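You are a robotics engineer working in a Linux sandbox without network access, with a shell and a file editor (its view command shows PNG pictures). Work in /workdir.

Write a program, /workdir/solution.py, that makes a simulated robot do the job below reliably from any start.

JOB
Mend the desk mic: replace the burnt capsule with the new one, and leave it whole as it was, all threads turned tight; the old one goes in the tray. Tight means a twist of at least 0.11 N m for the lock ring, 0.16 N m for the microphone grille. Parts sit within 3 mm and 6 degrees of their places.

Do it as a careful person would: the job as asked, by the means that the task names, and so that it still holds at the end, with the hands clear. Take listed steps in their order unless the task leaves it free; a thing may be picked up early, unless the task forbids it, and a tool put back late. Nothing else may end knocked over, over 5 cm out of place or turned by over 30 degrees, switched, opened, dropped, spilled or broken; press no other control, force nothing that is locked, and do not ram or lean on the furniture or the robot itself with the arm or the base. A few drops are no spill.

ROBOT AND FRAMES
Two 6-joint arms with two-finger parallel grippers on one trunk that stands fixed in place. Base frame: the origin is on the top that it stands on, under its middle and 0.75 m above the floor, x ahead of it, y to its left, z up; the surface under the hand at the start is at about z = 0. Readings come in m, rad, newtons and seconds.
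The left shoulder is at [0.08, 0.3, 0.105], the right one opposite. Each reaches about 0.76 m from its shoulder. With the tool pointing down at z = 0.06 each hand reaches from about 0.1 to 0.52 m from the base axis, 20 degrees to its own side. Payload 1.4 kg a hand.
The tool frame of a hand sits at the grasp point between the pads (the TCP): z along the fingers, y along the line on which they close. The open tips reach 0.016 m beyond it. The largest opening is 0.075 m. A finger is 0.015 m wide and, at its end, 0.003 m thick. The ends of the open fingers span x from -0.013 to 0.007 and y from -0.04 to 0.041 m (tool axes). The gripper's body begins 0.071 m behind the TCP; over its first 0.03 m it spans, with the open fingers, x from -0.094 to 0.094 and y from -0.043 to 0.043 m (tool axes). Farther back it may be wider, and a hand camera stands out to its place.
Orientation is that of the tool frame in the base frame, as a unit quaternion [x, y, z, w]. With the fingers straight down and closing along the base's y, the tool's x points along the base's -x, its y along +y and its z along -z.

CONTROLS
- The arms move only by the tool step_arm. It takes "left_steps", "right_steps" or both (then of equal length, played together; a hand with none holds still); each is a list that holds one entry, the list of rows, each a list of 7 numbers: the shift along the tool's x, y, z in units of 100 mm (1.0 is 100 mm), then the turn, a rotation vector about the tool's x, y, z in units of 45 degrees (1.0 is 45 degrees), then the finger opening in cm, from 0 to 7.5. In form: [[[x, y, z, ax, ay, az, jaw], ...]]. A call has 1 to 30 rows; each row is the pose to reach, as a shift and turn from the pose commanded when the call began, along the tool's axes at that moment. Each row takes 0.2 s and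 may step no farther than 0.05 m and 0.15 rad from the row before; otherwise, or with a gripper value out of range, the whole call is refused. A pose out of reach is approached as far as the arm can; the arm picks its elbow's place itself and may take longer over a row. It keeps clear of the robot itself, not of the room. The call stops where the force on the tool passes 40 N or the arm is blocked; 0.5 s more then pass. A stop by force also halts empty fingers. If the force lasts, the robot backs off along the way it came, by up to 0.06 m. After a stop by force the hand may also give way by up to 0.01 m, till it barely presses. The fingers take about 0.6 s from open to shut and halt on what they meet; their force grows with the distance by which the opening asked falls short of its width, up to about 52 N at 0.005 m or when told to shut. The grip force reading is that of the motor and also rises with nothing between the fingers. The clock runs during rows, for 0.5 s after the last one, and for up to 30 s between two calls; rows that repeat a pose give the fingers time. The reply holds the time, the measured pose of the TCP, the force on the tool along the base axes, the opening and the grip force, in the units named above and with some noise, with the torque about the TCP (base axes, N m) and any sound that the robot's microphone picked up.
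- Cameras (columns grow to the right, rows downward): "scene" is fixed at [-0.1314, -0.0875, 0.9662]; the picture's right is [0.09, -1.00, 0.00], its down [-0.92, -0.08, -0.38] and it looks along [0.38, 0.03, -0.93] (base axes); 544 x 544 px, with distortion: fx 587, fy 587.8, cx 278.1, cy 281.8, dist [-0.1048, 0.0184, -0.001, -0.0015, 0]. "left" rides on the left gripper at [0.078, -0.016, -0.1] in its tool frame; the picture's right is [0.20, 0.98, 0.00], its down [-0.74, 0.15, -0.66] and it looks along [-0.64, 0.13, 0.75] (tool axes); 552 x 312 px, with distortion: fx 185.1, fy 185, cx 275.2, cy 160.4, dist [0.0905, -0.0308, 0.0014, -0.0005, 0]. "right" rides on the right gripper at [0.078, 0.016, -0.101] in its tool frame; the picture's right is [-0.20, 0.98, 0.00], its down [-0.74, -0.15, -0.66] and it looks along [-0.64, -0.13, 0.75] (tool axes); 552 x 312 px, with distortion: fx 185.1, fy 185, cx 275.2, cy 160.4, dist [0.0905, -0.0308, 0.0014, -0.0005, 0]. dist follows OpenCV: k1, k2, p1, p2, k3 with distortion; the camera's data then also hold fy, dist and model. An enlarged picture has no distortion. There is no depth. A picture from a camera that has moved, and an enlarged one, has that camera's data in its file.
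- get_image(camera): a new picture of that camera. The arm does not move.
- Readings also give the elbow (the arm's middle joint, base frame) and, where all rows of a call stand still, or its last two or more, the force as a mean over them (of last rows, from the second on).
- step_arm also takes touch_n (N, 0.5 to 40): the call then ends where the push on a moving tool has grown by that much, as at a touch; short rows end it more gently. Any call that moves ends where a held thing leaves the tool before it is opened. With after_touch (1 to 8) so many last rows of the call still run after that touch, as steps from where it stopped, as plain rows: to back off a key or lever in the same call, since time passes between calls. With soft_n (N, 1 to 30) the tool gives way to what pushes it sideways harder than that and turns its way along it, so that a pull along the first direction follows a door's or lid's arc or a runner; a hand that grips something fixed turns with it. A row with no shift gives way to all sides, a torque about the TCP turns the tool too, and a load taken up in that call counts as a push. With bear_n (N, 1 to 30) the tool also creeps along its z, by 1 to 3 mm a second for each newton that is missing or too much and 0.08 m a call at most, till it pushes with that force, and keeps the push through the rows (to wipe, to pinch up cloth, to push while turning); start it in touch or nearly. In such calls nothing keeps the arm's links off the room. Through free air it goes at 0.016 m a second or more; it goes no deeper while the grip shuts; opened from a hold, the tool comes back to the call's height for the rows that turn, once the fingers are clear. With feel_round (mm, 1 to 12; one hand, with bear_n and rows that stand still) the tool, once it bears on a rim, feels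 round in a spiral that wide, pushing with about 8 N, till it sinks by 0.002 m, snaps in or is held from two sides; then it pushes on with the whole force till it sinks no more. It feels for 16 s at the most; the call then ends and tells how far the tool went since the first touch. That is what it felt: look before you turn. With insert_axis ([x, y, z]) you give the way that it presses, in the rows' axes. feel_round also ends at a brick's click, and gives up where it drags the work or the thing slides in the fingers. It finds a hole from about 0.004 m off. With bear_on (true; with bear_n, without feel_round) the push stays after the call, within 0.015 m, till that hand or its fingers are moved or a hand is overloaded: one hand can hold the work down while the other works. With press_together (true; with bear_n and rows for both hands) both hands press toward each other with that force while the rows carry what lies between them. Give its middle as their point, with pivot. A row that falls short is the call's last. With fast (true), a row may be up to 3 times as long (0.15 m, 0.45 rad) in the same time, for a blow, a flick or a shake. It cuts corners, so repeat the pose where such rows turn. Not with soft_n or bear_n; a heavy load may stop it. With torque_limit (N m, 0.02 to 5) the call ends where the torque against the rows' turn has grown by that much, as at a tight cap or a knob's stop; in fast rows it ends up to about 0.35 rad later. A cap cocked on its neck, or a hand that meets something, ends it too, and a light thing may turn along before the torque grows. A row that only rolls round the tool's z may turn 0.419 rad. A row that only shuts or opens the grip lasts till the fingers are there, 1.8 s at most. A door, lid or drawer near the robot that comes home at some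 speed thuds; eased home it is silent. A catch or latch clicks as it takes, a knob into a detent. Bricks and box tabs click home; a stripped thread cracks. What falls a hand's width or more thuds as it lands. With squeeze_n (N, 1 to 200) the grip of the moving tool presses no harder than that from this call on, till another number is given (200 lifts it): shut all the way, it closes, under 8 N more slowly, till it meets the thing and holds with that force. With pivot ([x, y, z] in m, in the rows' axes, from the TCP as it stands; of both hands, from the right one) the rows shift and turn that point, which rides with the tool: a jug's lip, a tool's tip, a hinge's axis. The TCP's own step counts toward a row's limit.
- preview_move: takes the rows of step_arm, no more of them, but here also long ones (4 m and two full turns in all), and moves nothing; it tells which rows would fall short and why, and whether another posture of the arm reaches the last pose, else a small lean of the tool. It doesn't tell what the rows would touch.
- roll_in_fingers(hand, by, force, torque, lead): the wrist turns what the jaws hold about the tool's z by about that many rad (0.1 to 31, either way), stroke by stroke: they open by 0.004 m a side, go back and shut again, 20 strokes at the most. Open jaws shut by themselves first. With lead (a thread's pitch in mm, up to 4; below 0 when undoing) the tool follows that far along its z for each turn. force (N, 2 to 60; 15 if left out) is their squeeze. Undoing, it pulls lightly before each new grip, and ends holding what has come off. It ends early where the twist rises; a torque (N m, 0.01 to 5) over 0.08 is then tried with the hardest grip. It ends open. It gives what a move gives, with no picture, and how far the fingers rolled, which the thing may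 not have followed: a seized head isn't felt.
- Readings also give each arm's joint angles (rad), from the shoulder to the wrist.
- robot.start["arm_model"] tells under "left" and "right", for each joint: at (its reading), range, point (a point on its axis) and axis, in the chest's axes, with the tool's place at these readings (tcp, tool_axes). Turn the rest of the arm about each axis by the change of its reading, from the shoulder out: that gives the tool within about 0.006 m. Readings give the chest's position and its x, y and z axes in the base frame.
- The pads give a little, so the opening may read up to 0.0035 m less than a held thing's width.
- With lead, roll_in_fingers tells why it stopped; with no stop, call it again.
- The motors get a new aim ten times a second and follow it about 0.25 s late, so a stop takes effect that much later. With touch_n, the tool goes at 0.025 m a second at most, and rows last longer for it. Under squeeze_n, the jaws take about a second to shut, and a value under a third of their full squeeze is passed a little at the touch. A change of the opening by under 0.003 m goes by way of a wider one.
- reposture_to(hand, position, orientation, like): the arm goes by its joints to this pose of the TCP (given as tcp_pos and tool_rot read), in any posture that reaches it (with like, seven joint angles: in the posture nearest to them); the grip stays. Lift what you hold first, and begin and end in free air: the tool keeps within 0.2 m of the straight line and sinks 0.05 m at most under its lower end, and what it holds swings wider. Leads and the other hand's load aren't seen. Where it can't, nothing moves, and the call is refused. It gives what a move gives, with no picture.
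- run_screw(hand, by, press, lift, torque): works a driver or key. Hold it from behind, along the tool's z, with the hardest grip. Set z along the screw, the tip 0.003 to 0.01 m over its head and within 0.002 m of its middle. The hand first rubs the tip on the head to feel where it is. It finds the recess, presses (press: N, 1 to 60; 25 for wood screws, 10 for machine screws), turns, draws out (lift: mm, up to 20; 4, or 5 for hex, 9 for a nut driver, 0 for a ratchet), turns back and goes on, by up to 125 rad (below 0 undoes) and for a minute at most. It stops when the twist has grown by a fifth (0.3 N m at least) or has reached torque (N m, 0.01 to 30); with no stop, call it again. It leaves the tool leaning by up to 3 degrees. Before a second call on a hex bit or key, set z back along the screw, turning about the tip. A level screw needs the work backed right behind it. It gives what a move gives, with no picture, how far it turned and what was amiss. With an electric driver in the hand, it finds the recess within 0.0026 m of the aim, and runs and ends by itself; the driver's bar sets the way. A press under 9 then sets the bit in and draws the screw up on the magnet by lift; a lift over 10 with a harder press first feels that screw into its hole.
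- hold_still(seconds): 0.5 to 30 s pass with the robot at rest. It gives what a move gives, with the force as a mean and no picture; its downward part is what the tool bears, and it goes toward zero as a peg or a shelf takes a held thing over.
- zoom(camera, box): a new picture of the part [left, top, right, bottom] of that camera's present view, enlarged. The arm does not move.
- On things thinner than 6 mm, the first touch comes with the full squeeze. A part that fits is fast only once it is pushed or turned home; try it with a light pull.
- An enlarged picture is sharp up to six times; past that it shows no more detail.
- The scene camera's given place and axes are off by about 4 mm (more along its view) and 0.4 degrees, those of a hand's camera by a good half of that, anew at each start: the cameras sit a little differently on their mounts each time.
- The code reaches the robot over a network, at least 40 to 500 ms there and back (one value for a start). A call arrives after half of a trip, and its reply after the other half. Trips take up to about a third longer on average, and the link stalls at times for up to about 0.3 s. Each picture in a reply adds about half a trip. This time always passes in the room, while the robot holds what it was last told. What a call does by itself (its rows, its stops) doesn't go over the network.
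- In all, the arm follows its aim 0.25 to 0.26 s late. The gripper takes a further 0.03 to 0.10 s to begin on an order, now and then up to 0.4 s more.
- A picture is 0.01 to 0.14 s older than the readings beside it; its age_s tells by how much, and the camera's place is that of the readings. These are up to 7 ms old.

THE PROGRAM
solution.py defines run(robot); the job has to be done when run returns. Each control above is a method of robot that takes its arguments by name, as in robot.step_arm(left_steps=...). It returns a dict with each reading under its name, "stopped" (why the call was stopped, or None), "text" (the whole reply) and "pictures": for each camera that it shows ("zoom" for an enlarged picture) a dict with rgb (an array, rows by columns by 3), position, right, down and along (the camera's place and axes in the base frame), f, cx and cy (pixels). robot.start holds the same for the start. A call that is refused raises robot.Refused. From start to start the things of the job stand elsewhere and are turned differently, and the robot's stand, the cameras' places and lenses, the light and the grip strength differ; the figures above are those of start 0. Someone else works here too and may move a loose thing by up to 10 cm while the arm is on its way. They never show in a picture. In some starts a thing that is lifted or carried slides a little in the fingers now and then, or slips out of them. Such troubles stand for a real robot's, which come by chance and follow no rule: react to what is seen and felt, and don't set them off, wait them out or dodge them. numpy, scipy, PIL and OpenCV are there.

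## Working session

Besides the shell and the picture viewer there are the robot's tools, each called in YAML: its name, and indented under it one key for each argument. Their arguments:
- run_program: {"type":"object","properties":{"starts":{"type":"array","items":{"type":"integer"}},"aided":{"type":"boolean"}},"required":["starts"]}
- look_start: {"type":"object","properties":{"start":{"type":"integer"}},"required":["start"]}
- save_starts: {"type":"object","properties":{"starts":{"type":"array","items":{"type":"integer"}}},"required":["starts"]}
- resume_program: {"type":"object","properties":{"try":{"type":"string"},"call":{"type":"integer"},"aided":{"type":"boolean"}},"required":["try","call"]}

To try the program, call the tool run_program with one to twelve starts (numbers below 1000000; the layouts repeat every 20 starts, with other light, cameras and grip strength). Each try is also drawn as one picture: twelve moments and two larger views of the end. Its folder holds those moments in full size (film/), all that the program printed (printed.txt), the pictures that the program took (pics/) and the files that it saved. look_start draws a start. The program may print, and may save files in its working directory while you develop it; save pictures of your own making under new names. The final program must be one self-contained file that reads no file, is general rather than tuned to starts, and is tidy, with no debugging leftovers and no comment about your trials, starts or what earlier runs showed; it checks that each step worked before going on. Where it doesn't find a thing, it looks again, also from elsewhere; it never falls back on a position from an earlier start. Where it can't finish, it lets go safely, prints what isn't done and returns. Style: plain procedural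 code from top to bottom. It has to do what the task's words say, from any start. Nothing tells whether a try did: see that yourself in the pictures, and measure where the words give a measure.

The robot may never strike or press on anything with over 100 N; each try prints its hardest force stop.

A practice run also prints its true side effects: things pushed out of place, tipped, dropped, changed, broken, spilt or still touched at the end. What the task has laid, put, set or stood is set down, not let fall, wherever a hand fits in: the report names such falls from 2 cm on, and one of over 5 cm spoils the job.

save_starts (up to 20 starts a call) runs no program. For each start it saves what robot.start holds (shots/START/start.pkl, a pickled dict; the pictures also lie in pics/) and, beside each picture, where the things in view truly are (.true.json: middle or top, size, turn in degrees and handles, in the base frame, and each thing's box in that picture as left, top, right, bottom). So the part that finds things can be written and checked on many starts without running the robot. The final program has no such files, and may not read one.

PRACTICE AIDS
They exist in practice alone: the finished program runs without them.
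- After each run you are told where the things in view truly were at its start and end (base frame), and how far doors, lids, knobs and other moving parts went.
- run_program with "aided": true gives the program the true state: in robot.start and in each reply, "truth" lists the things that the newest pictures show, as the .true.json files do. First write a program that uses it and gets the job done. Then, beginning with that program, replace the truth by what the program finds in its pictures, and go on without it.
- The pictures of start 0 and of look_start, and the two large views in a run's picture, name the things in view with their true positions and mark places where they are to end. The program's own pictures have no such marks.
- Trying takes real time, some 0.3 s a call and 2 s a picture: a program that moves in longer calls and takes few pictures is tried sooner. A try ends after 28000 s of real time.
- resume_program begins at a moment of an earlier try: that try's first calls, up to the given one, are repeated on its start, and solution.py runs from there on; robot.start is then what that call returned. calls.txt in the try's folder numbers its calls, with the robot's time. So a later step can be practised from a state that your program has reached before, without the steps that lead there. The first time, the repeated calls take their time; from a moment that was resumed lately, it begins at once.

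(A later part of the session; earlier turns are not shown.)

```bash
cd /workdir; grep -n ">>>> refit capsule" runs/018_start11/log.txt; awk '/>>>> remove burnt/{f=1} f' runs/018_start11/log.txt | cut -c1-210 | head -190
```

```text
342:>>>> refit capsule
>>>> remove burnt capsule
>> take_off (burnt capsule)
 #182 359.9 rows 1  [ 222.2 -479.7   44. ] yaw -63 F [0.2, -1.1, -0.6] T [-0.01, 0.0, 0.01] w 46.0 0 
 #183 362.7 rows 10  [ 224.3 -478.1  146.9] yaw -63 F [-2.0, 1.8, -1.8] T [-0.06, -0.03, 0.03] w 46.0 0 
 #184 366.3 rows 14  [ 237.2 -186.9  147.7] yaw 32 F [-1.5, -0.4, -1.4] T [-0.01, 0.02, 0.0] w 46.0 0 
 fit#185 ['mic', 'burnt'] share 0.87 [ 239.9 -186.1    3.8] axis [0.2 0.1] moved [ 0.5  0.1 -1.2]
 #186 368.6 rows 4  [ 241.4 -186.5  140.2] yaw 33 F [1.0, -0.5, 1.1] T [0.01, 0.05, -0.03] w 46.0 0 
 #187 370.2 rows 4  [ 242.  -186.9  139.3] yaw 33 F [1.9, 0.9, 0.8] T [0.0, 0.04, 0.0] w 46.0 0 
 #188 371.7 rows 4  [ 240.1 -185.8  139.5] yaw 32 F [1.2, -0.1, -0.2] T [-0.01, -0.04, 0.03] w 46.0 0 
 #189 373.7 rows 6 {'touch_n': 5} [ 240.6 -185.7  117.9] yaw 32 F [2.6, 1.7, 0.6] T [0.0, 0.02, -0.03] w 46.0 0 
 #190 375.3 rows 4  [ 240.7 -185.8  117.9] yaw 33 F [0.8, 0.6, 0.6] T [0.0, 0.03, -0.02] w 46.0 0 
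 fit#191 ['mic'] share 0.85 [ 240.6 -186.2    4.6] axis [0.1 0.1] moved [-0.6 -0.3  0.8]
 #192 378.6 rows 1 {'squeeze_n': 20} [ 240.9 -186.2  117.9] yaw 32 F [0.3, 0.4, 1.4] T [-0.01, 0.0, 0.01] w 20.7 16 
    T burnt (230, -185, 101) -89.0 0 [0.084, 0.118]
 #193 380.8 rows 6  [ 240.8 -184.8  138.5] yaw 33 F [1.2, 1.3, 0.8] T [0.0, 0.01, 0.01] w 20.7 16 
    T burnt (232, -184, 122) -89.0 0 [0.105, 0.139]
 fit#194 ['burnt'] share 0.82 [ 240.8 -184.8  102.8] axis [ 0.2 -0. ] moved [-0.5 -0.3 -0. ]
 fit#194 ['mic'] share 0.85 [ 239.3 -186.5    4.4] axis [0.2 0.1] moved [-0.5 -0.4 -0.2]
 << see_held (0.02042, 0.001941) [ 0.1 -0.  35.7] [-0.4 -0. ]
>> put_in_tray ()
 #195 383.1 rows 4  [ 241.5 -184.4  144.8] yaw 33 F [1.7, 0.2, 0.4] T [0.03, 0.02, 0.0] w 20.7 16 
    T burnt (232, -184, 128) -89.0 1 [0.111, 0.145]
 #196 385.3 rows 7  [ 239.  -188.6  143.1] yaw -10 F [0.9, 0.7, 0.2] T [0.01, -0.01, 0.0] w 20.7 16 
    T burnt (229, -186, 127) -131.0 1 [0.11, 0.144]
 #197 386.9 rows 4  [ 239.8 -188.6  143.9] yaw -10 F [0.3, 0.0, -0.9] T [0.0, -0.03, -0.02] w 20.7 16 
    T burnt (230, -187, 127) -132.0 1 [0.11, 0.145]
 << spot_tray [232.   76.    7.6]
 #200 391.5 rows 12  [223.2  64.  145.7] yaw 65 F [1.5, 0.5, 0.5] T [-0.04, 0.02, -0.03] w 20.7 16 
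    T burnt (217, 66, 124) -56.0 7 [0.105, 0.143]
 #201 393.1 rows 4  [222.2  61.7 142.5] yaw 65 F [-0.7, -0.7, -0.6] T [0.02, 0.0, -0.01] w 20.7 16 
    T burnt (216, 64, 121) -56.0 6 [0.102, 0.14]
 << spot_tray [232.   76.    7.6]
 >> set_down (burnt capsule[227.   65.1   7.6], 65.42)
  #204 395.5 rows 4  [226.7  60.  141.5] yaw 66 F [0.7, 2.4, 1.7] T [-0.02, 0.05, -0.01] w 20.7 16 
     T burnt (218, 63, 120) -56.0 6 [0.101, 0.139]
  #205 397.0 rows 4  [226.1  65.2  89.6] yaw 66 F [0.9, 0.2, 0.3] T [-0.04, 0.09, 0.03] w 20.7 16 
     T burnt (219, 64, 68) -56.0 1 [0.051, 0.085]
  #206 398.9 rows 3  [228.3  65.1  68.5] yaw 65 F [0.0, -0.8, 0.4] T [-0.05, 0.03, -0.02] w 20.7 16 
     T burnt (221, 64, 48) -56.0 1 [0.031, 0.065]
  #207 401.2 rows 11 {'touch_n': 5} [226.7  62.8  48.8] yaw 65 F [-0.6, -2.8, -2.1] T [0.0, 0.02, 0.03] w 20.7 16 stopped in row 7 (right hand): TOUCH along as the tool got
     T burnt (220, 61, 27) -56.0 1 [0.01, 0.045]
  #208 402.4 rows 6 {'touch_n': 5} [226.3  63.8  48.9] yaw 65 F [-1.6, -3.1, -1.4] T [0.06, 0.05, -0.05] w 20.7 16 stopped in row 2 (right hand): TOUCH along as the tool got
     T burnt (221, 63, 27) -56.0 1 [0.01, 0.044]
  #209 403.8 rows 6 {'touch_n': 5} [226.4  64.   48.9] yaw 65 F [-0.5, -2.4, -0.2] T [0.01, 0.01, -0.01] w 20.7 16 stopped in row 2 (right hand): TOUCH along as the tool got
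  #210 405.0 rows 1  [226.7  64.4  48.8] yaw 66 F [-0.1, -1.6, -0.3] T [0.02, -0.01, 0.0] w 45.6 0 
     T burnt (221, 62, 27) -56.0 0 [0.01, 0.044]
  #211 406.8 rows 5  [228.6  66.3  77.6] yaw 66 F [-0.6, -2.0, -1.0] T [0.03, 0.03, -0.02] w 45.6 0 
  fit#212 ['burnt'] share 0.75 [227.5  64.   12.7] axis [ 0.2 -0.2] moved [ 0.   0.1 -0.5]
== checkpoint 05 212 zero [-2.2 -1.1 -3.7] mount [  76.9   16.8 -100.7] far 0.346 floor 0.0036
>>>> refit capsule
>> pick_up (capsule)
 #213 408.2 rows 1  [228.6  66.3  77.6] yaw 66 F [-0.4, -0.6, -1.1] T [0.03, 0.03, -0.01] w 45.6 0 
 #214 410.0 rows 5  [228.9  65.8 114. ] yaw 66 F [1.5, 2.6, 1.0] T [0.05, 0.01, 0.03] w 45.6 0 
 #215 415.8 rows 25  [ 197.2 -390.3  129.5] yaw -108 F [-0.2, 0.9, -0.3] T [0.0, 0.01, -0.05] w 45.6 0 
 fit#216 ['capsu'] share 0.68 [ 195.  -390.6   -0.1] axis [ 0.4 -0. ] moved [-1.  -0.6 -3.8]
 #217 418.6 rows 7  [ 196.  -392.    58.8] yaw -108 F [0.3, 0.7, 0.1] T [0.01, 0.02, 0.04] w 45.6 0 
 fit#218 ['capsu'] share 0.63 [ 195.7 -391.2    0.7] axis [0.1 0.1] moved [-0.3 -0.6  0.9]
 #219 421.1 rows 6 {'touch_n': 5} [ 197.2 -390.9   37.9] yaw -109 F [0.0, -2.2, 1.1] T [0.02, 0.02, 0.06] w 45.6 0 
 #220 422.6 rows 4  [ 195.6 -391.9   37.1] yaw -108 F [0.5, -0.4, 0.6] T [0.04, 0.04, -0.01] w 45.6 0 
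 #221 425.4 rows 1 {'squeeze_n': 20} [ 194.8 -392.5   36.4] yaw -108 F [0.8, -0.5, 0.6] T [0.08, 0.05, -0.03] w 21.1 16 
    T capsule (188, -385, 23) -137.0 2 [0.006, 0.041]
>> put_on (capsule)
 #222 428.3 rows 10  [ 195.6 -392.5  142.6] yaw -108 F [0.8, 0.4, -0.7] T [-0.02, 0.0, 0.0] w 21.1 17 
    T capsule (188, -387, 130) -137.0 2 [0.112, 0.147]
 #223 433.2 rows 20  [ 238.3 -185.   146.1] yaw 33 F [-1.9, -1.2, -1.4] T [0.0, 0.02, -0.04] w 21.1 17 
    T capsule (226, -186, 132) 3.0 1 [0.115, 0.15]
    T capsule (227, -186, 133) 4.0 2 [0.115, 0.15]
 fit#224 ['mic'] share 0.84 [ 238.6 -186.2    4.3] axis [0.3 0.1] moved [ 0.1  0.1 -0.1]
 fit#225 ['capsu'] share 0.71 [ 235.5 -186.6  113.5] axis [ 0.4 -0.5] moved [-0.1 -0.3 -0.6]
 fit#225 ['mic'] share 0.86 [ 238.6 -186.3    4.2] axis [0.3 0.1] moved [-0.4 -0.1 -0.1]
 << see_held (0.03125, 0.003794) [ 3.2 -0.2 32.6] [-0.1 -0.1]
 >> line_up (capsule, 0.01708, 32.49)
  #226 436.4 rows 3  [ 243.  -184.8  137.8] yaw 33 F [-1.4, -0.4, 0.6] T [0.0, 0.01, -0.02] w 21.1 16 
     T capsule (231, -186, 124) 3.0 1 [0.107, 0.142]
     T capsule (231, -186, 124) 3.0 1 [0.107, 0.141]
  fit#227 ['capsu'] share 0.74 [ 241.  -186.9  104.2] axis [0.2 0.5] moved [-1.7 -1.4  1.8]
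  fit#227 ['mic'] share 0.85 [ 240.1 -186.6    4.6] axis [0.1 0.2] moved [ 0.1 -0.4  0.3]
  << see_held (0.0216, 0.0009964) [ 2.6 -0.4 33.6] [-0.2 -0.1]
  #228 438.6 rows 4  [ 241.9 -184.3  136.5] yaw 32 F [0.3, 0.0, -0.1] T [0.06, -0.01, 0.02] w 21.1 16 
     T capsule (230, -185, 123) 3.0 1 [0.106, 0.14]
  fit#229 ['capsu'] share 0.75 [ 239.9 -186.1  103.1] axis [0.1 0.1] moved [ 0.3  0.2 -0.2]
  fit#229 ['mic'] share 0.83 [ 239.5 -186.2    4.4] axis [0.2 0.1] moved [ 0.2  0.1 -0.2]
  << see_held (0.02071, 0.0001258) [ 2.7 -0.4 33.4] [-0.1 -0.1]
 #230 441.8 rows 8 {'touch_n': 5} [ 242.3 -184.4  114.9] yaw 33 F [0.0, 0.8, -0.8] T [0.0, 0.0, 0.03] w 21.1 16 stopped in row 8 (right hand): TOUCH along as the tool got
    T capsule (230, -186, 101) 4.0 1 [0.084, 0.119]
 fit#231 ['capsu'] share 0.78 [ 240.5 -186.1   81.4] axis [-0.  0.] moved [-0.2 -0.1  0.3]
 fit#231 ['mic'] share 0.81 [ 239.4 -186.     4.8] axis [0.3 0.1] moved [-0.3  0.1  0.5]
 << see_held (-0.001393, 0.0007164) [ 2.5 -0.4 33.5] [-0.1 -0.1]
#232 443.6 rows 1  [ 242.3 -184.4  114.9] yaw 33 F [-0.8, -1.6, 0.0] T [0.03, 0.0, 0.02] w 46.0 0 
   T capsule (230, -186, 101) 4.0 0 [0.084, 0.118]
#233 445.1 rows 4  [ 243.1 -183.9  146.6] yaw 33 F [-1.2, -1.3, -0.9] T [-0.02, -0.06, 0.0] w 46.0 0 
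#234 446.7 rows 4  [ 239.6 -186.1  145.7] yaw 33 F [-0.5, -0.1, 0.3] T [0.01, -0.06, 0.02] w 46.0 0 
fit#235 ['mic'] share 0.83 [ 239.7 -187.6    4.8] axis [0.2 0.2] moved [-0.1 -0.7 -0. ]
fit#236 ['capsu'] share 0.76 [ 239.8 -187.3   82.6] axis [ 0.2 -0. ] moved [-0.2  0.1 -0.2]
<< seat_error (-0.0002149, 0.0001715)
== checkpoint 06 236 zero [-2.2 -1.1 -3.7] mount [  76.9   16.8 -100.7] far 0.346 floor 0.0036
>>>> refit lock ring
>> pick_up (lock ring)
 #237 448.9 rows 1  [ 238.4 -186.9  146. ] yaw 33 F [0.7, 1.2, 0.2] T [-0.04, -0.05, -0.02] w 60.1 0 
 #238 452.9 rows 16  [ 218.  -478.2  145.8] yaw -78 F [0.8, 1.5, -1.0] T [-0.02, 0.06, -0.01] w 60.1 0 
 fit#239 ['lock '] share 0.81 [ 220.1 -479.6    5.1] axis [0.2 0. ] moved [-0.  -0.1 -0.1]
 #240 456.2 rows 10  [ 221.1 -476.7   44.4] yaw -78 F [-0.5, 0.5, 1.1] T [0.0, 0.06, 0.03] w 60.1 0 
 #241 457.8 rows 4  [ 221.2 -478.8   42.5] yaw -78 F [0.2, 0.9, 0.8] T [0.03, 0.0, -0.04] w 60.1 0 
 fit#242 ['lock '] share 0.87 [ 221.5 -479.4    5.3] axis [0.4 0.2] moved [-0.6  0.2  0.2]
 #243 460.1 rows 5 {'touch_n': 5} [ 223.8 -479.6   24.4] yaw -78 F [-0.3, -0.3, 1.4] T [0.02, -0.03, 0.03] w 60.1 0 
 #244 461.6 rows 4  [ 221.3 -479.7   22.5] yaw -78 F [1.3, -2.1, 0.4] T [0.02, 0.01, 0.02] w 60.1 0 
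 #245 463.2 rows 4  [ 221.6 -478.8   23.8] yaw -78 F [0.3, 0.5, -1.1] T [-0.03, -0.01, 0.0] w 60.1 0 
 #246 465.2 rows 1 {'squeeze_n': 30} [ 222.6 -480.5   24.7] yaw -77 F [-0.4, -0.1, -0.7] T [0.02, -0.01, 0.01] w 35.1 26 
    T ring (213, -477, 13) -66.0 0 [0.007, 0.019]
>> put_on (lock ring)
 #247 468.4 rows 12  [ 224.4 -479.9  148.5] yaw -78 F [-0.9, 0.8, -0.7] T [-0.02, -0.02, 0.02] w 35.1 26 
    T ring (215, -479, 136) -66.0 0 [0.13, 0.142]
 #248 475.3 rows 30  [ 236.9 -188.4  149.3] yaw 141 F [-0.8, -2.2, -1.9] T [0.05, 0.02, -0.02] w 35.1 26 
    T ring (227, -187, 137) 153.0 1 [0.13, 0.144]
 #249 476.3 rows 1  [ 237.  -187.4  149. ] yaw 142 F [-0.1, -0.2, -1.8] T [0.0, 0.0, 0.0] w 35.1 26 
    T ring (227, -186, 137) 153.0 1 [0.13, 0.143]
 fit#250 ['mic', 'capsu'] share 0.86 [ 240.3 -186.6    4.9] axis [ 0.1 -0.2] moved [ 0.3 -0.2  0.1]
 fit#251 ['lock '] share 0.87 [ 236.6 -187.4  129.8] axis [ 1.1 -0. ] moved [ 0.5 -0.3  0.6]
 fit#251 ['mic', 'capsu'] share 0.88 [ 240.3 -186.6    4.8] axis [ 0.1 -0.2] moved [-0.2  0.2 -0.1]
 << see_held (0.04204, 0.003992) [ 0.  -0.  19.1] [-0.  0.]
 >> line_up (lock ring, 0.03404, 142.2)
  #252 479.3 rows 4  [ 242.5 -187.8  148.6] yaw 142 F [0.8, 1.5, 0.8] T [-0.02, 0.04, -0.04] w 35.1 26 
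     T ring (232, -186, 136) 154.0 1 [0.13, 0.143]
  fit#253 ['lock '] share 0.80 [ 242.  -187.1  128.9] axis [ 2.6 -2.4] moved [ 0.2  0.  -0.2]
  fit#253 ['mic', 'capsu'] share 0.84 [ 241.3 -187.     5.2] axis [ 0.  -0.2] moved [-0.1 -0.2  0.4]
  << see_held (0.04077, 0.000816) [-0.8 -0.2 19.7] [3.6 0. ]
  #254 481.6 rows 4  [ 240.7 -187.4  145. ] yaw 142 F [2.1, 0.3, -0.4] T [0.0, 0.05, 0.01] w 35.1 26 
     T ring (231, -186, 133) 154.0 3 [0.126, 0.14]
  fit#255 ['lock '] share 0.78 [ 241.2 -187.6  125.5] axis [-0.1  0.2] moved [ 0.4 -0.3  0.5]
  fit#255 ['mic', 'capsu'] share 0.92 [ 240.6 -186.1    5. ] axis [ 0.1 -0.3] moved [ 0.2  0.2 -0.2]
  << see_held (0.03748, 0.0008251) [-0.6 -0.2 19.6] [3.1 0. ]
  #256 484.0 rows 4  [ 240.7 -187.7  142.2] yaw 142 F [0.3, 1.4, 1.4] T [-0.04, 0.02, 0.01] w 35.1 27 
     T ring (231, -186, 130) 154.0 3 [0.123, 0.137]
  fit#257 ['lock '] share 0.79 [ 241.2 -187.8  122.5] axis [-0.4 -0.1] moved [ 0.9 -0.7  1.9]
  fit#257 ['mic', 'capsu'] share 0.90 [ 240.6 -186.4    4.9] axis [ 0.2 -0.4] moved [-0.2  0.1 -0.1]
  << see_held (0.03464, 0.0006334) [-0.6 -0.2 19.7] [2.9 0. ]
 #258 486.0 rows 2 {'touch_n': 5} [ 241.1 -187.6  137. ] yaw 142 F [-1.0, -0.2, 1.0] T [-0.03, 0.05, -0.05] w 35.1 26 
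    T ring (232, -186, 125) 154.0 3 [0.118, 0.132]
 >> line_up (lock ring, 0.023, 142.2)
  #259 487.6 rows 4  [ 240.1 -187.4  135.9] yaw 142 F [-0.3, 0.5, -0.2] T [-0.07, -0.04, -0.03] w 35.1 26 
     T ring (231, -186, 124) 154.0 2 [0.117, 0.131]
  fit#260 ['lock '] share 0.73 [ 240.4 -187.5  116.2] axis [0.2 0.1] moved [ 0.9 -0.7  2.1]
  fit#260 ['mic', 'capsu'] share 0.87 [ 239.9 -186.8    4.9] axis [ 0.3 -0.3] moved [ 0.1  0.2 -0. ]
  << see_held (0.02832, 0.000212) [-0.6 -0.2 19.7] [2.5 0. ]
  #261 489.9 rows 4  [ 240.2 -187.   133.4] yaw 142 F [0.9, 1.1, 0.6] T [-0.02, -0.03, -0.02] w 35.1 26 
     T ring (231, -185, 121) 153.0 2 [0.115, 0.128]
  fit#262 ['lock '] share 0.75 [ 240.3 -186.8  113.7] axis [ 0.3 -0.3] moved [ 0.9 -0.7  1.2]
  fit#262 ['mic', 'capsu'] share 0.86 [ 240.  -186.4    5. ] axis [ 0.3 -0.4] moved [-0.4 -0.2  0.1]
  << see_held (0.02577, 0.0003876) [-0.6 -0.1 19.7] [2.1 0. ]
 #263 493.2 rows 8 {'touch_n': 5} [ 240.2 -186.4  110.2] yaw 142 F [0.6, 1.7, 1.5] T [-0.06, 0.05, 0.0] w 35.1 26 stopped in row 8 (right hand): TOUCH along as the tool got
    T capsule (231, -185, 101) 4.0 0 [0.084, 0.118]
    T ring (231, -185, 98) 154.0 0 [0.092, 0.104]
 fit#264 ['lock '] share 0.87 [ 241.3 -187.2   91.7] axis [-2.5  1.6] moved [ 0.9 -0.9  1.5]
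 fit#264 ['mic', 'capsu'] share 0.86 [ 240.3 -185.9    4.7] axis [ 0.1 -0.2] moved [-0.1 -0.  -0.2]
 << see_held (0.003938, 0.001271) [ 0.9  0.  18.6] [-1.5  0. ]
>> screw_home (lock ring)
 #265 503.6 rows 30 {'torque_limit': 0.15} [ 240.2 -187.3  107. ] yaw -77 F [1.9, 0.4, 4.7] T [0.02, -0.04, 0.06] w 35.1 26 
    T capsule (231, -185, 101) 3.0 0 [0.084, 0.118]
    T ring (231, -185, 98) -65.0 0 [0.092, 0.104]
 #266 504.5 rows 1 {'torque_limit': 0.15} [ 240.3 -186.1  107.8] yaw -77 F [2.3, -0.4, -1.2] T [-0.03, -0.03, 0.05] w 35.1 26 
 << stroke (-219.4, None)
 #267 505.7 rows 1  [ 240.  -186.5  107.5] yaw -77 F [0.1, -1.0, 0.8] T [-0.01, -0.04, 0.03] w 51.9 0 
 #268 509.5 rows 15 {'fast': True} [ 241.9 -184.3  111.3] yaw 142 F [1.9, 2.4, 1.5] T [-0.05, -0.03, -0.08] w 51.9 0 
 #269 511.1 rows 4  [ 239.1 -187.9  107.9] yaw 142 F [-0.4, -0.2, -0.1] T [0.01, -0.02, 0.0] w 51.9 0 
 #270 512.6 rows 4  [ 240.  -185.4  109. ] yaw 143 F [-1.2, -0.7, -0.5] T [0.03, -0.01, 0.03] w 51.9 0 
 #271 514.2 rows 4  [ 240.7 -186.8  110. ] yaw 142 F [0.4, 1.6, 0.5] T [0.01, 0.02, 0.04] w 51.9 0 
 fit#272 ['mic', 'capsu'] share 0.87 [ 240.5 -186.6    4.8] axis [ 0.1 -0.1] moved [ 0.1 -0.4  0.1]
 #273 516.6 rows 1 {'squeeze_n': 30} [ 240.9 -187.2  110. ] yaw 142 F [0.5, 0.5, 0.7] T [-0.02, 0.05, 0.01] w 35.1 27 
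 #274 525.0 rows 30 {'torque_limit': 0.15} [ 241.  -187.4  107.5] yaw -77 F [0.5, 1.9, 5.9] T [-0.05, -0.06, 0.08] w 34.7 26 
    T ring (231, -185, 97) 77.0 0 [0.091, 0.103]
 #275 526.0 rows 1 {'torque_limit': 0.15} [ 240.  -186.4  107.7] yaw -77 F [1.6, -0.3, 0.1] T [0.02, 0.0, -0.01] w 34.7 26 
 << stroke (-219.3, None)
 #276 527.2 rows 1  [ 240.3 -187.   107.7] yaw -77 F [0.9, 0.9, -0.2] T [-0.02, -0.03, 0.01] w 51.9 0 
 #277 531.0 rows 15 {'fast': True} [ 242.  -186.8  109.6] yaw 142 F [0.7, 0.9, 1.6] T [-0.03, -0.05, 0.0] w 51.9 0 
 #278 532.6 rows 4  [ 240.2 -187.5  109.3] yaw 143 F [0.0, -0.7, 0.5] T [-0.02, -0.03, -0.04] w 51.9 0 
 fit#279 ['mic', 'capsu'] share 0.86 [ 239.4 -185.7    4.6] axis [ 0.3 -0.1] moved [-0.3  0.  -0.2]
 #280 535.2 rows 1 {'squeeze_n': 30} [ 240.1 -187.4  109.3] yaw 143 F [-0.9, -0.3, -0.6] T [-0.18, 0.13, 0.0] w 35.1 26 
    T capsule (231, -186, 101) 3.0 0 [0.084, 0.118]
 #281 544.0 rows 30 {'torque_limit': 0.15} [ 240.3 -185.9  106.6] yaw -77 F [0.9, -2.7, 6.8] T [0.06, -0.17, 0.06] w 35.1 25 
    T capsule (231, -185, 101) 3.0 0 [0.084, 0.118]
    T ring (231, -185, 96) -144.0 0 [0.09, 0.102]
 #282 545.0 rows 1 {'torque_limit': 0.15} [ 239.4 -185.5  106.6] yaw -77 F [2.5, -0.3, -0.4] T [-0.01, 0.1, 0.04] w 35.1 25 
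 << stroke (-219.8, None)
 #283 546.2 rows 1  [ 239.2 -184.9  106.8] yaw -77 F [1.5, 0.3, 0.5] T [-0.04, -0.04, -0.02] w 52.3 0 
 #284 550.1 rows 15 {'fast': True} [ 241.1 -186.6  108.5] yaw 142 F [1.1, 1.8, 1.0] T [-0.04, 0.0, -0.03] w 52.3 0 
 #285 551.7 rows 4  [ 238.8 -186.3  107.8] yaw 143 F [1.5, 0.8, 1.2] T [0.01, -0.02, 0.03] w 52.3 0 
 #286 553.2 rows 4  [ 239.4 -186.2  107.7] yaw 142 F [-0.6, 0.2, -1.0] T [-0.01, -0.03, -0.03] w 52.3 0 
 fit#287 ['mic', 'capsu'] share 0.85 [ 240.  -185.6    4.4] axis [ 0.1 -0.2] moved [ 0.2  0.3 -0.2]
 #288 555.7 rows 1 {'squeeze_n': 30} [ 239.9 -186.2  107.7] yaw 142 F [-0.4, 0.3, 0.9] T [0.0, -0.05, -0.04] w 34.7 27 
 #289 562.9 rows 30 {'torque_limit': 0.15} [ 240.5 -187.9  105.6] yaw -77 F [1.5, 0.2, 5.4] T [-0.02, -0.15, 0.06] w 34.7 26 
```

```bash
cd /workdir && awk '/#289 /{f=1} f' runs/018_start11/log.txt | grep -v "rows 4 " | cut -c1-230 | head -120
```

```text
 #289 562.9 rows 30 {'torque_limit': 0.15} [ 240.5 -187.9  105.6] yaw -77 F [1.5, 0.2, 5.4] T [-0.02, -0.15, 0.06] w 34.7 26 
    T ring (231, -185, 96) -2.0 0 [0.09, 0.102]
 #290 563.9 rows 1 {'torque_limit': 0.15} [ 240.3 -187.2  106.3] yaw -77 F [2.1, -0.5, 0.5] T [-0.02, -0.05, 0.05] w 34.7 27 
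 << stroke (-219.5, None)
 #291 565.0 rows 1  [ 240.7 -187.8  106.3] yaw -78 F [1.8, 1.0, 0.6] T [0.03, -0.05, -0.01] w 51.5 0 
 #292 569.0 rows 15 {'fast': True} [ 239.3 -185.2  107.3] yaw 143 F [2.0, 1.2, 0.6] T [0.0, -0.02, -0.03] w 51.5 0 
 fit#294 ['mic', 'capsu'] share 0.85 [ 240.  -186.1    4.5] axis [ 0.1 -0.2] moved [-0.2 -0.3  0.1]
 #295 572.9 rows 1 {'squeeze_n': 30} [ 240.3 -186.7  107.4] yaw 143 F [2.0, 1.2, 0.0] T [-0.18, 0.09, -0.03] w 35.1 27 
    T capsule (231, -186, 101) 3.0 0 [0.084, 0.118]
 #296 581.9 rows 30 {'torque_limit': 0.15} [ 240.3 -187.8  103.2] yaw -76 F [2.8, -0.6, 5.1] T [0.01, 0.04, 0.22] w 34.7 31 
    T ring (231, -185, 95) 152.0 0 [0.089, 0.101]
 #297 582.9 rows 1 {'torque_limit': 0.15} [ 239.5 -186.7  103.9] yaw -76 F [0.4, -0.8, -0.7] T [0.03, 0.01, 0.18] w 34.7 31 
    T capsule (231, -186, 101) 2.0 0 [0.084, 0.118]
    T ring (231, -186, 95) 152.0 0 [0.089, 0.101]
    T burnt (221, 63, 27) -56.0 0 [0.01, 0.044]
    T mic (231, -186, 51) -90.0 0 [0.006, 0.096]
 << stroke (-218.9, None)
 #298 584.0 rows 1  [ 239.2 -187.3  105.1] yaw -77 F [0.2, -0.2, -1.0] T [0.0, -0.02, 0.01] w 51.5 0 
    T ring (230, -186, 95) 152.0 0 [0.089, 0.101]
    T mic (230, -186, 51) -90.0 0 [0.006, 0.096]
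 #299 587.9 rows 15 {'fast': True} [ 241.3 -185.8  105.8] yaw 142 F [1.4, 0.9, 1.9] T [-0.02, -0.03, -0.03] w 51.5 0 
 fit#301 ['mic', 'capsu'] share 0.84 [ 240.  -186.1    4.3] axis [-0.1 -0.1] moved [-0.2  0.3 -0.2]
 #302 591.8 rows 1 {'squeeze_n': 30} [ 239.3 -186.4  107.5] yaw 143 F [1.5, 0.2, 0.9] T [0.06, 0.07, 0.02] w 35.1 26 
 #303 602.4 rows 30 {'torque_limit': 0.15} [ 238.1 -186.4  103.3] yaw -73 F [0.1, 0.1, -0.6] T [0.03, 0.06, -0.1] w 34.7 31 stopped in row 30 (right hand): the torque grew by the amount asked; the commanded pose is now the measure
    T capsule (227, -182, 101) -171.0 0 [0.084, 0.118]
    T ring (227, -183, 95) -21.0 0 [0.089, 0.101]
    T burnt (221, 62, 27) -56.0 0 [0.01, 0.044]
    T mic (227, -183, 51) 97.0 0 [0.006, 0.096]
 << stroke (-215.7, stopped in row 30 (right hand): the torque grew by the amount asked; the commanded pose is now the measured one)
 #304 603.4 rows 1  [ 237.7 -186.9  103.3] yaw -73 F [0.3, 1.0, 0.3] T [-0.01, -0.01, -0.06] w 51.5 0 
 #305 607.4 rows 15 {'fast': True} [ 240.7 -189.1  105.2] yaw 142 F [-1.0, -0.3, -0.6] T [-0.02, -0.05, -0.04] w 51.5 0 
 fit#307 ['mic', 'capsu'] share 0.84 [ 236.5 -182.3    5.2] axis [ 0.1 -0.2] moved [ 0.6 -0.   0.9]
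 fit#310 ['mic', 'capsu'] share 0.86 [ 236.2 -183.5    4.4] axis [0.2 0. ] moved [-0.4  0.1 -0.8]
 #311 615.1 rows 1 {'squeeze_n': 30} [ 236.8 -183.6  106.7] yaw 142 F [-1.5, -1.0, -0.8] T [-0.04, -0.03, 0.0] w 34.7 27 
    T burnt (221, 63, 27) -56.0 0 [0.01, 0.044]
 #312 622.0 rows 30 {'torque_limit': 0.15} [ 235.4 -186.1  102.8] yaw -76 F [0.6, 0.3, 4.5] T [0.05, -0.05, 0.36] w 34.3 32 
    T capsule (225, -180, 101) 5.0 0 [0.084, 0.118]
    T ring (225, -180, 95) 155.0 0 [0.089, 0.101]
    T mic (225, -180, 51) -87.0 0 [0.006, 0.096]
 #313 622.9 rows 1 {'torque_limit': 0.15} [ 235.2 -185.3  103.4] yaw -76 F [-1.0, 0.3, 0.0] T [0.0, -0.08, 0.18] w 34.3 32 
    T ring (225, -180, 95) 154.0 0 [0.089, 0.101]
 << stroke (-217.8, None)
 #314 624.1 rows 1  [ 235.8 -185.3  104. ] yaw -77 F [0.8, 0.0, 0.0] T [-0.01, -0.01, 0.06] w 52.3 0 
 #315 628.0 rows 15 {'fast': True} [ 236.1 -181.9  105.8] yaw 144 F [1.3, 2.4, 1.0] T [-0.04, -0.04, -0.08] w 52.3 0 
 fit#318 ['mic', 'capsu'] share 0.85 [ 233.6 -180.3    4.5] axis [ 0.1 -0.1] moved [0.  0.2 0.1]
 fit#322 ['mic', 'capsu'] share 0.85 [ 234.8 -180.     5. ] axis [-0.2 -0.3] moved [ 0.1 -0.4  0.5]
 #323 639.0 rows 1 {'squeeze_n': 30} [ 234.4 -181.1  107.5] yaw 142 F [0.5, 1.8, -0.1] T [-0.06, 0.05, -0.03] w 35.1 26 
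 #324 646.6 rows 30 {'torque_limit': 0.15} [ 230.2 -179.8  103.3] yaw -63 F [0.0, 2.4, -0.3] T [-0.13, 0.1, -0.05] w 34.7 32 stopped in row 30 (right hand): the torque grew by the amount asked; the commanded pose is now the measur
    T capsule (220, -178, 101) -164.0 0 [0.084, 0.118]
    T ring (220, -178, 95) -14.0 0 [0.089, 0.101]
    T mic (220, -178, 51) 104.0 0 [0.006, 0.096]
 << stroke (-205.3, stopped in row 30 (right hand): the torque grew by the amount asked; the commanded pose is now the measured one)
 #325 647.7 rows 1  [ 230.7 -179.5  103.8] yaw -63 F [-1.0, -2.1, 0.1] T [0.06, 0.01, -0.02] w 51.5 0 
 #326 651.3 rows 14 {'fast': True} [ 234.6 -181.1  105.1] yaw 142 F [0.3, 0.1, -1.5] T [0.04, 0.0, -0.02] w 51.5 0 
 fit#328 ['mic', 'capsu'] share 0.82 [ 229.3 -178.     5.1] axis [-0.1 -0.1] moved [ 0.7 -0.6  0.2]
 fit#330 ['mic', 'capsu'] share 0.85 [ 229.3 -178.     5.4] axis [-0.1 -0.1] moved [0.1 0.1 0.2]
 #331 657.3 rows 1 {'squeeze_n': 30} [ 228.6 -178.2  107. ] yaw 142 F [1.3, 0.9, -0.3] T [-0.02, 0.03, 0.03] w 34.7 26 
 #332 665.7 rows 30 {'torque_limit': 0.15} [ 227.5 -180.3  103. ] yaw -75 F [0.4, -0.5, 4.0] T [0.13, -0.18, 0.28] w 34.7 31 
    T capsule (217, -176, 101) 6.0 0 [0.084, 0.118]
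    T ring (217, -176, 95) 155.0 0 [0.089, 0.101]
    T mic (217, -176, 51) -87.0 0 [0.006, 0.096]
 #333 666.7 rows 1 {'torque_limit': 0.15} [ 227.8 -179.1  103.4] yaw -77 F [1.6, 1.5, -0.2] T [0.03, -0.09, 0.06] w 34.7 32 
    T capsule (217, -176, 101) 4.0 0 [0.084, 0.118]
    T ring (217, -176, 95) 154.0 0 [0.089, 0.101]
    T mic (217, -176, 51) -88.0 0 [0.006, 0.096]
 << stroke (-218.9, None)
 #334 667.8 rows 1  [ 227.4 -178.4  104.6] yaw -77 F [0.7, 0.3, -0.3] T [0.01, 0.02, 0.04] w 51.5 0 
 #335 671.6 rows 15 {'fast': True} [ 231.1 -178.1  105.5] yaw 142 F [1.7, 0.8, -0.1] T [0.03, -0.02, -0.02] w 51.5 0 
 fit#339 ['mic', 'capsu'] share 0.84 [ 227.2 -176.     5.6] axis [-0.  -0.3] moved [0.1 0.2 0.2]
 fit#341 ['mic', 'capsu'] share 0.83 [ 225.9 -175.4    5.1] axis [ 0.1 -0.2] moved [-0.3 -0.  -0.4]
 #342 680.7 rows 1 {'squeeze_n': 30} [ 226.8 -176.9  107. ] yaw 142 F [1.4, 0.7, 0.2] T [-0.11, 0.08, 0.04] w 35.1 26 
    T capsule (217, -175, 101) 4.0 0 [0.084, 0.118]
 #343 690.4 rows 30 {'torque_limit': 0.15} [ 224.  -176.1  103.4] yaw -46 F [-0.8, 1.9, 0.3] T [-0.07, 0.01, -0.04] w 34.7 31 stopped in row 27 (right hand): the torque grew by the amount asked; the commanded pose is now the measu
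    T capsule (213, -174, 101) -145.0 0 [0.084, 0.118]
    T ring (213, -174, 95) 5.0 0 [0.089, 0.101]
    T mic (213, -174, 51) 123.0 0 [0.006, 0.096]
 << stroke (-188.4, stopped in row 27 (right hand): the torque grew by the amount asked; the commanded pose is now the measured one)
 #344 691.5 rows 1  [ 224.  -176.   103.4] yaw -46 F [0.1, 0.6, 0.2] T [-0.03, 0.0, -0.03] w 51.5 0 
 #345 694.9 rows 13 {'fast': True} [ 227.5 -175.5  105.7] yaw 142 F [0.7, 1.3, 0.7] T [0.0, -0.04, -0.03] w 51.5 0 
 fit#349 ['mic', 'capsu'] share 0.82 [ 222.4 -174.1    5.1] axis [ 0.  -0.2] moved [ 0.3 -0.4 -0. ]
 fit#351 ['mic', 'capsu'] share 0.85 [ 222.1 -173.9    5. ] axis [-0.  -0.2] moved [-0.3  0.4 -0.1]
 #352 704.3 rows 1 {'squeeze_n': 30} [ 222.7 -174.8  106.2] yaw 142 F [0.7, 1.9, 1.3] T [-0.11, 0.06, -0.01] w 34.7 26 
 #353 712.3 rows 30 {'torque_limit': 0.15} [ 220.4 -174.3  103.4] yaw -59 F [-0.7, -0.2, 0.4] T [0.07, -0.04, -0.11] w 34.7 26 stopped in row 30 (right hand): the torque grew by the amount asked; the commanded pose is now the meas
    T capsule (210, -172, 101) 24.0 0 [0.084, 0.118]
    T ring (210, -172, 95) 174.0 0 [0.089, 0.101]
    T mic (210, -172, 51) -68.0 0 [0.006, 0.096]
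 << stroke (-200.8, stopped in row 30 (right hand): the torque grew by the amount asked; the commanded pose is now the measured one)
 #354 713.4 rows 1  [ 220.5 -173.8  103.7] yaw -58 F [-0.7, -0.5, -0.1] T [0.01, 0.01, 0.0] w 51.9 0 
 #355 717.0 rows 14 {'fast': True} [ 223.7 -175.5  105.8] yaw 143 F [-0.4, -0.3, -0.7] T [0.0, -0.05, -0.03] w 51.9 0 
 fit#357 ['mic', 'capsu'] share 0.85 [ 219.2 -171.5    5.4] axis [ 0.1 -0.3] moved [ 0.1 -0.3  0.3]
 fit#359 ['mic', 'capsu'] share 0.85 [ 218.8 -172.5    5.5] axis [ 0.2 -0.1] moved [ 0.4 -0.6  0.1]
 #360 723.2 rows 1 {'squeeze_n': 30} [ 219.1 -172.8  107. ] yaw 142 F [0.8, -1.0, 0.1] T [0.01, -0.01, 0.01] w 35.1 27 
 #361 730.8 rows 30 {'torque_limit': 0.15} [ 217.8 -174.1  103.4] yaw -49 F [-0.8, -0.5, -0.3] T [-0.02, -0.06, -0.13] w 34.7 31 stopped in row 28 (right hand): the torque grew by the amount asked; the commanded pose is now the me
    T capsule (207, -171, 101) -149.0 0 [0.084, 0.118]
    T ring (207, -171, 95) 1.0 0 [0.089, 0.101]
    T mic (207, -171, 51) 119.0 0 [0.006, 0.096]
 << stroke (-191.5, stopped in row 28 (right hand): the torque grew by the amount asked; the commanded pose is now the measured one)
 #362 732.0 rows 1  [ 217.7 -173.   103.5] yaw -49 F [-0.4, -0.9, -0.7] T [0.07, -0.01, -0.02] w 51.5 0 
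 #363 735.4 rows 13 {'fast': True} [ 219.8 -174.7  106.5] yaw 143 F [1.0, 0.3, -0.3] T [0.03, -0.1, -0.04] w 51.5 0 
 fit#366 ['mic', 'capsu'] share 0.83 [ 215.5 -170.2    5.3] axis [ 0.2 -0.4] moved [-0.5  0.5 -0.1]
 fit#368 ['mic', 'capsu'] share 0.86 [ 215.8 -170.4    5.3] axis [ 0.  -0.3] moved [-0.   0.4 -0. ]
 #369 743.1 rows 1 {'squeeze_n': 30} [ 216.5 -171.6  107. ] yaw 142 F [0.8, 0.8, -0.7] T [0.0, 0.06, -0.03] w 35.1 26 
 #370 750.8 rows 30 {'torque_limit': 0.15} [ 211.8 -170.5  103.2] yaw -75 F [2.6, 0.7, 3.5] T [-0.05, -0.03, 0.34] w 34.7 31 
    T capsule (202, -167, 101) 8.0 0 [0.084, 0.118]
    T ring (202, -167, 95) 157.0 0 [0.089, 0.101]
    T mic (202, -167, 51) -85.0 0 [0.006, 0.096]
 #371 751.9 rows 1 {'torque_limit': 0.15} [ 211.9 -168.6  103.7] yaw -77 F [-0.8, 0.3, 0.3] T [0.1, -0.26, 0.15] w 34.7 31 
    T capsule (202, -166, 101) 7.0 0 [0.084, 0.118]
    T ring (202, -166, 95) 155.0 0 [0.089, 0.101]
    T mic (202, -166, 51) -86.0 0 [0.006, 0.096]
 << stroke (-218.8, None)
 #372 753.0 rows 1  [ 212.3 -168.9  103.7] yaw -77 F [0.4, 0.1, -0.6] T [-0.01, -0.03, 0.05] w 51.9 0 
    T capsule (202, -166, 101) 6.0 0 [0.084, 0.118]
 #373 756.8 rows 15 {'fast': True} [ 216.2 -169.6  107.4] yaw 143 F [0.3, 1.5, 1.2] T [0.01, -0.01, -0.02] w 51.9 0 
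 fit#375 ['mic', 'capsu'] share 0.83 [ 211.1 -167.2    5.3] axis [ 0.3 -0.1] moved [ 0.3 -0.3 -0. ]
 fit#377 ['mic', 'capsu'] share 0.83 [ 211.  -166.2    5.3] axis [ 0.1 -0.2] moved [0.6 0.1 0. ]
 #378 763.0 rows 1 {'squeeze_n': 30} [ 212.2 -167.7  107.1] yaw 142 F [-1.6, -0.9, -0.2] T [0.09, -0.13, -0.02] w 35.1 26 
 #379 771.4 rows 30 {'torque_limit': 0.15} [ 209.  -164.1  103.8] yaw -75 F [0.3, -0.1, -0.2] T [0.02, -0.01, -0.12] w 34.7 31 stopped in row 30 (right hand): the torque grew by the amount asked; the commanded pose is now the meas
    T capsule (198, -161, 101) -174.0 0 [0.084, 0.118]
    T ring (198, -161, 95) -25.0 0 [0.089, 0.101]
```

```bash
cd /workdir && for s in 2 5; do awk '/>> put_in_tray/{f=1} f' runs/018_start$s/log.txt | cut -c1-330 | head -24; echo; done; awk '/>>>> remove grille/{f=1} f' runs/018_start0/log.txt | cut -c1-200 | grep -v "rows 4 " | tail -48 | head -34
```

```text
>> put_in_tray ()
 #209 385.5 rows 4  [ 240.3 -133.8  145.4] yaw 43 F [-1.0, -0.9, -1.2] T [0.02, -0.02, -0.03] w 20.7 20 
    T burnt (232, -133, 128) -87.0 0 [0.111, 0.145]
 #210 388.2 rows 9  [ 237.5 -134.7  145.1] yaw -10 F [1.3, 1.3, 1.0] T [0.03, -0.02, 0.03] w 20.7 19 
    T burnt (229, -133, 128) -140.0 0 [0.111, 0.145]
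 #211 389.7 rows 4  [ 237.5 -134.7  145.1] yaw -10 F [1.1, 1.0, -0.3] T [0.04, 0.01, -0.01] w 20.7 20 
 << spot_tray [240.  128.    8.4]
 #214 393.4 rows 12  [229.  108.2 144.5] yaw 67 F [-1.4, -3.5, -1.4] T [-0.03, -0.01, -0.02] w 20.7 19 
    T burnt (223, 110, 123) -63.0 12 [0.103, 0.144]
 #215 394.9 rows 4  [229.  108.2 144.5] yaw 67 F [-1.5, -3.1, -1.6] T [0.0, 0.0, -0.01] w 20.7 20 
    T burnt (223, 110, 124) -63.0 12 [0.103, 0.144]
 << spot_tray [240.  134.    8.4]
 >> set_down (burnt capsule[235.3 122.9   8.4], 67.47)
  #217 396.8 rows 3  [248.3 149.6 143.1] yaw 68 F [-0.8, -3.9, -3.5] T [0.09, -0.01, 0.01] w 20.7 20 
     T burnt (243, 153, 121) -61.0 18 [0.099, 0.144]
  !! set_down Trouble the hand can't get to its place
 !! put_in_tray Trouble the hand can't get to its place
Traceback (most recent call last):
  File "solution.py", line 1202, in run
    _run(robot)
    ~~~~^^^^^^^
  File "solution.py", line 1102, in run
    step(name)
    ~~~~^^^^^^

>> put_in_tray ()
 #207 403.4 rows 4  [222.9 -89.  146.8] yaw 53 F [-1.5, -2.0, -2.6] T [0.03, -0.02, 0.02] w 20.9 17 
    T burnt (232, -86, 127) -88.0 0 [0.11, 0.144]
 #208 406.2 rows 10  [220.8 -90.8 147.5] yaw -10 F [1.6, 2.6, 0.4] T [-0.03, -0.04, 0.01] w 20.9 16 
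    T burnt (228, -87, 127) -151.0 0 [0.11, 0.144]
 #209 407.8 rows 4  [220.4 -91.1 147.1] yaw -10 F [0.3, 1.2, 0.9] T [-0.01, 0.04, 0.0] w 20.9 16 
 << spot_tray [252.  172.   11.9]
 #212 412.5 rows 12  [239.2 147.  143.4] yaw 68 F [-1.4, -2.6, -1.9] T [0.02, -0.05, -0.03] w 20.9 16 
    T burnt (250, 153, 121) -71.0 18 [0.099, 0.143]
 !! put_in_tray Trouble the hand can't get to its place
Traceback (most recent call last):
  File "solution.py", line 1202, in run
    _run(robot)
    ~~~~^^^^^^^
  File "solution.py", line 1102, in run
    step(name)
    ~~~~^^^^^^
  File "solution.py", line 1191, in g
    checkpoint("%02d" % i); log(">>>>", f.__name__, name); return f(name)
                                                                  ~^^^^^^
  File "solution.py", line 1077, in remove
    put_in_tray()
    ~~~~~~~~~~~^^
  File "solution.py", line 1168, in g

  fit#91 ['grill'] share 0.84 [217.5 -86.5  92.7] axis [ 0.6 -1. ] moved [ 0.4 -0.1 -0.1]
  fit#91 ['mic', 'burnt', 'lock ', 'liner'] share 0.80 [215.1 -85.6   8.9] axis [-0.9  0.7] moved [-0.1 -0.4  0.6]
  << see_held (0.0098, 0.004159) [ 1.6  0.  29.4] [-0.6 -0. ]
 #92 174.1 rows 11  [210.2 -83.4 166.2] yaw 164 F [0.1, -1.1, -0.9] T [0.05, 0.02, 0.02] w 43.6 30 
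    T grille (226, -83, 166) 150.0 1 [0.135, 0.197]
    T liner (230, -86, 114) -86.0 0 [0.101, 0.127]
    T ring (229, -85, 95) -86.0 0 [0.089, 0.101]
 fit#93 ['grill'] share 0.81 [211.6 -84.2 136.7] axis [-0.8  1.1] moved [0.  0.  0.3]
 fit#93 ['mic', 'burnt', 'lock '] share 0.82 [215.  -86.6   6.9] axis [-0.1  0.1] moved [ 0.2  0.1 -2. ]
 << see_held (0.05588, 0.003804) [ 1.3 -0.  29.5] [-0.4 -0.1]
   T grille (226, -83, 171) 150.0 1 [0.14, 0.202]
#95 181.9 rows 25  [215.3 -88.3 171.2] yaw -10 F [1.5, 1.6, 0.5] T [-0.03, 0.03, 0.03] w 43.6 31 
   T grille (228, -87, 171) -24.0 1 [0.14, 0.203]
<< free_spot (grille[ 194.  -188.     6.3], -5.11)
>> set_down (grille[ 194.  -188.     6.3], -5.11)
 #97 184.2 rows 6  [ 194.4 -189.7  172.8] yaw -5 F [1.9, 0.3, 1.0] T [0.04, 0.0, 0.01] w 43.6 30 
    T grille (208, -188, 173) -19.0 2 [0.141, 0.205]
 #98 186.1 rows 6  [ 196.4 -187.6   80.1] yaw -5 F [0.0, 0.6, 0.8] T [-0.02, 0.03, -0.03] w 43.6 31 
    T grille (210, -187, 80) -18.0 1 [0.048, 0.112]
    T grille (207, -187, 61) -19.0 1 [0.03, 0.093]
 #100 189.9 rows 11 {'touch_n': 5} [ 192.4 -188.9   37.4] yaw -5 F [-0.3, -0.8, -1.1] T [0.05, 0.02, 0.04] w 43.6 30 stopped in row 8 (right hand): TOUCH along as the tool got
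    T grille (206, -188, 37) -19.0 1 [0.006, 0.069]
 #101 191.0 rows 1  [ 192.9 -189.    37. ] yaw -5 F [-1.3, -0.9, -0.4] T [-0.01, 0.05, 0.0] w 68.6 0 
    T grille (207, -188, 37) -19.0 0 [0.006, 0.068]
 #102 193.4 rows 9  [ 194.1 -188.5   97.6] yaw -5 F [-0.2, -0.6, -1.9] T [0.07, -0.05, -0.01] w 68.6 0 
 fit#103 ['grill'] share 0.37 [ 191.5 -189.6    6. ] axis [-0. -0.] moved [ 0.4  0.4 -1.9]
 !! set_down Trouble the grille does not stand
Traceback (most recent call last):
  File "solution.py", line 1202, in run
    _run(robot)
    ~~~~^^^^^^^
  File "solution.py", line 1102, in run
    step(name)
    ~~~~^^^^^^
```

```bash
cd /workdir && cat dev/ov.py dev/o5.py; head -20 runs/018_start0/calls.txt | cut -c1-200; ls runs/018_start0/pics | head; ls runs/018_start0/pics | tail -4
```

```text
"""ov.py rundir n1 n2 ... : overlays of the fits made on the pictures of these calls"""
exec(open('/workdir/dev/o5.py').read())
def fits(d,n):
    out=[]
    for f in sorted(glob.glob(f'{d}/fit*_{n:04d}.pkl')):
        r=pickle.load(open(f,'rb')); r['picture']['rgb']=np.array(Image.open(glob.glob(f'{d}/pics/{n:03d}_*.png')[0]).convert('RGB')); out.append(r)
    return out
def draw(pic,groups,k=1):
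    im=cv2.resize(pic['rgb'],None,fx=k,fy=k,interpolation=cv2.INTER_CUBIC)
    for (parts,others),c in zip(groups,[(0,255,0),(0,255,255),(255,0,255),(255,255,255)]*3):
        P,T=edge_points(pic,parts,others,.002)
        for u in project(pic,P): cv2.circle(im,tuple(int(v) for v in np.round(((u+.5)*k-.5)*16).clip(-1e6,1e6)),12,c,-1,cv2.LINE_AA,4)
    return im
if __name__=='__main__':
    ims=[]
    for a in sys.argv[1:]:
        if not a.isdigit(): d=glob.glob('/workdir/runs/'+a)[0]; continue
        F=fits(d,int(a))
        if F: im=draw(F[0]['picture'],[(r['out'],r['others']) for r in F])
        else: im=np.array(Image.open(glob.glob(f'{d}/pics/{int(a):03d}_*.png')[0]).convert('RGB'))
        cv2.putText(im,os.path.basename(d)+' #'+a+' '+' '.join('%.2f'%r['share'] for r in F),(3,12),0,.4,(255,255,0)) if (os:=__import__('os')) else 0; ims.append(im)
    tile(ims,min(3,len(ims)))
import pickle,glob,json,sys,time,numpy as np
from PIL import Image
for f in ('a_head','b_arm','c_see','d_find'): exec(open(f'/workdir/src/{f}.py').read())
S['floor']=.004
def tile(ims,n,out='/workdir/dev/t.png'):
    w=max(i.shape[1] for i in ims); h=max(i.shape[0] for i in ims)
    W=np.zeros((h*((len(ims)+n-1)//n),w*n,3),np.uint8)
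    for k,i in enumerate(ims): W[(k//n)*h:(k//n)*h+i.shape[0],(k%n)*w:(k%n)*w+i.shape[1]]=i
    Image.fromarray(W).save(out)
def arr(p): return {k:(np.array(v) if isinstance(v,(list,tuple)) else v) for k,v in p.items()}
TN={'desk mic':'mic','burnt capsule':'burnt capsule','capsule':'capsule','lock ring':'lock ring','foam liner':'liner','microphone grille':'grille','foam windscreen':'windscreen','scrap tray':'tray'}
def kl(f):
    r=pickle.load(open(f,'rb')); pic=arr(list(r['pictures'].values())[0]); return pic,r
1 2.4 s step_arm
2 2.6 s zoom
3 6.8 s step_arm
4 9.7 s step_arm
5 9.8 s zoom
6 14.9 s step_arm
7 15.0 s zoom
8 17.0 s step_arm
9 19.4 s step_arm
10 19.6 s zoom
11 25.6 s step_arm
12 25.7 s zoom
13 28.8 s step_arm
14 28.9 s zoom
15 31.9 s step_arm
16 32.0 s get_image
17 33.5 s step_arm
18 36.2 s step_arm
19 36.4 s zoom
20 38.4 s step_arm
000_left.json
000_left.png
000_right.json
000_right.png
000_scene.json
000_scene.png
002_zoom.json
002_zoom.png
006_zoom.json
006_zoom.png
121_right.json
121_right.png
129_zoom.json
129_zoom.png
```

```bash
cd /workdir && python3 - <<'E'
p='dev/ov.py'; s=open(p).read()
s=s.replace("def fits(d,n):","""def picfile(d,n):
    calls=[int(l.split()[0]) for l in open(d+'/calls.txt') if l.split()[-1] in ('zoom','get_image')]
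    files=sorted((f for f in glob.glob(d+'/pics/*.png') if not f.split('/')[-1].startswith('000_')),key=lambda f:int(f.split('/')[-1].split('_')[0]))
    calls=calls[len(calls)-len(files):]
    return files[calls.index(n)]
def fits(d,n):""")
s=s.replace("glob.glob(f'{d}/pics/{n:03d}_*.png')[0]","picfile(d,n)").replace("glob.glob(f'{d}/pics/{int(a):03d}_*.png')[0]","picfile(d,int(a))")
open(p,'w').write(s)
E
grep -h "fit#.*\['grill'\]" runs/018_*/log.txt | awk '{print $1,$4}' | tr '\n' ' '; for s in 2 5 11; do grep -A12 ">> set_down (grille" runs/018_start$s/log.txt | grep fit; done
python3 dev/ov.py 018_start0 103 018_start11 $(grep -A14 ">> set_down (grille" runs/018_start11/log.txt | grep -o "fit#[0-9]*" | cut -c5-) 218 018_start2 $(grep -A14 ">> set_down (grille" runs/018_start2/log.txt | grep -o "fit#[0-9]*" | cut -c5-) 018_start11 253 264
```

```text
fit#91 0.84 fit#93 0.81 fit#103 0.37 fit#85 0.89 fit#87 0.83 fit#97 0.67 fit#89 0.91 fit#91 0.87 fit#100 0.51 fit#93 0.88 fit#95 0.84 fit#105 0.54  fit#100 ['grill'] share 0.51 [261.4 -20.    3.8] axis [-0.  -0.1] moved [ 1.8  1.  -2.6]
 fit#105 ['grill'] share 0.54 [ 197.9 -209.9    6. ] axis [0.1 0.2] moved [ 0.4 -0.6 -1.7]
 fit#97 ['grill'] share 0.67 [265.6 -60.3   4.5] axis [-0.  -0.1] moved [ 0.3  0.3 -1.2]
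```

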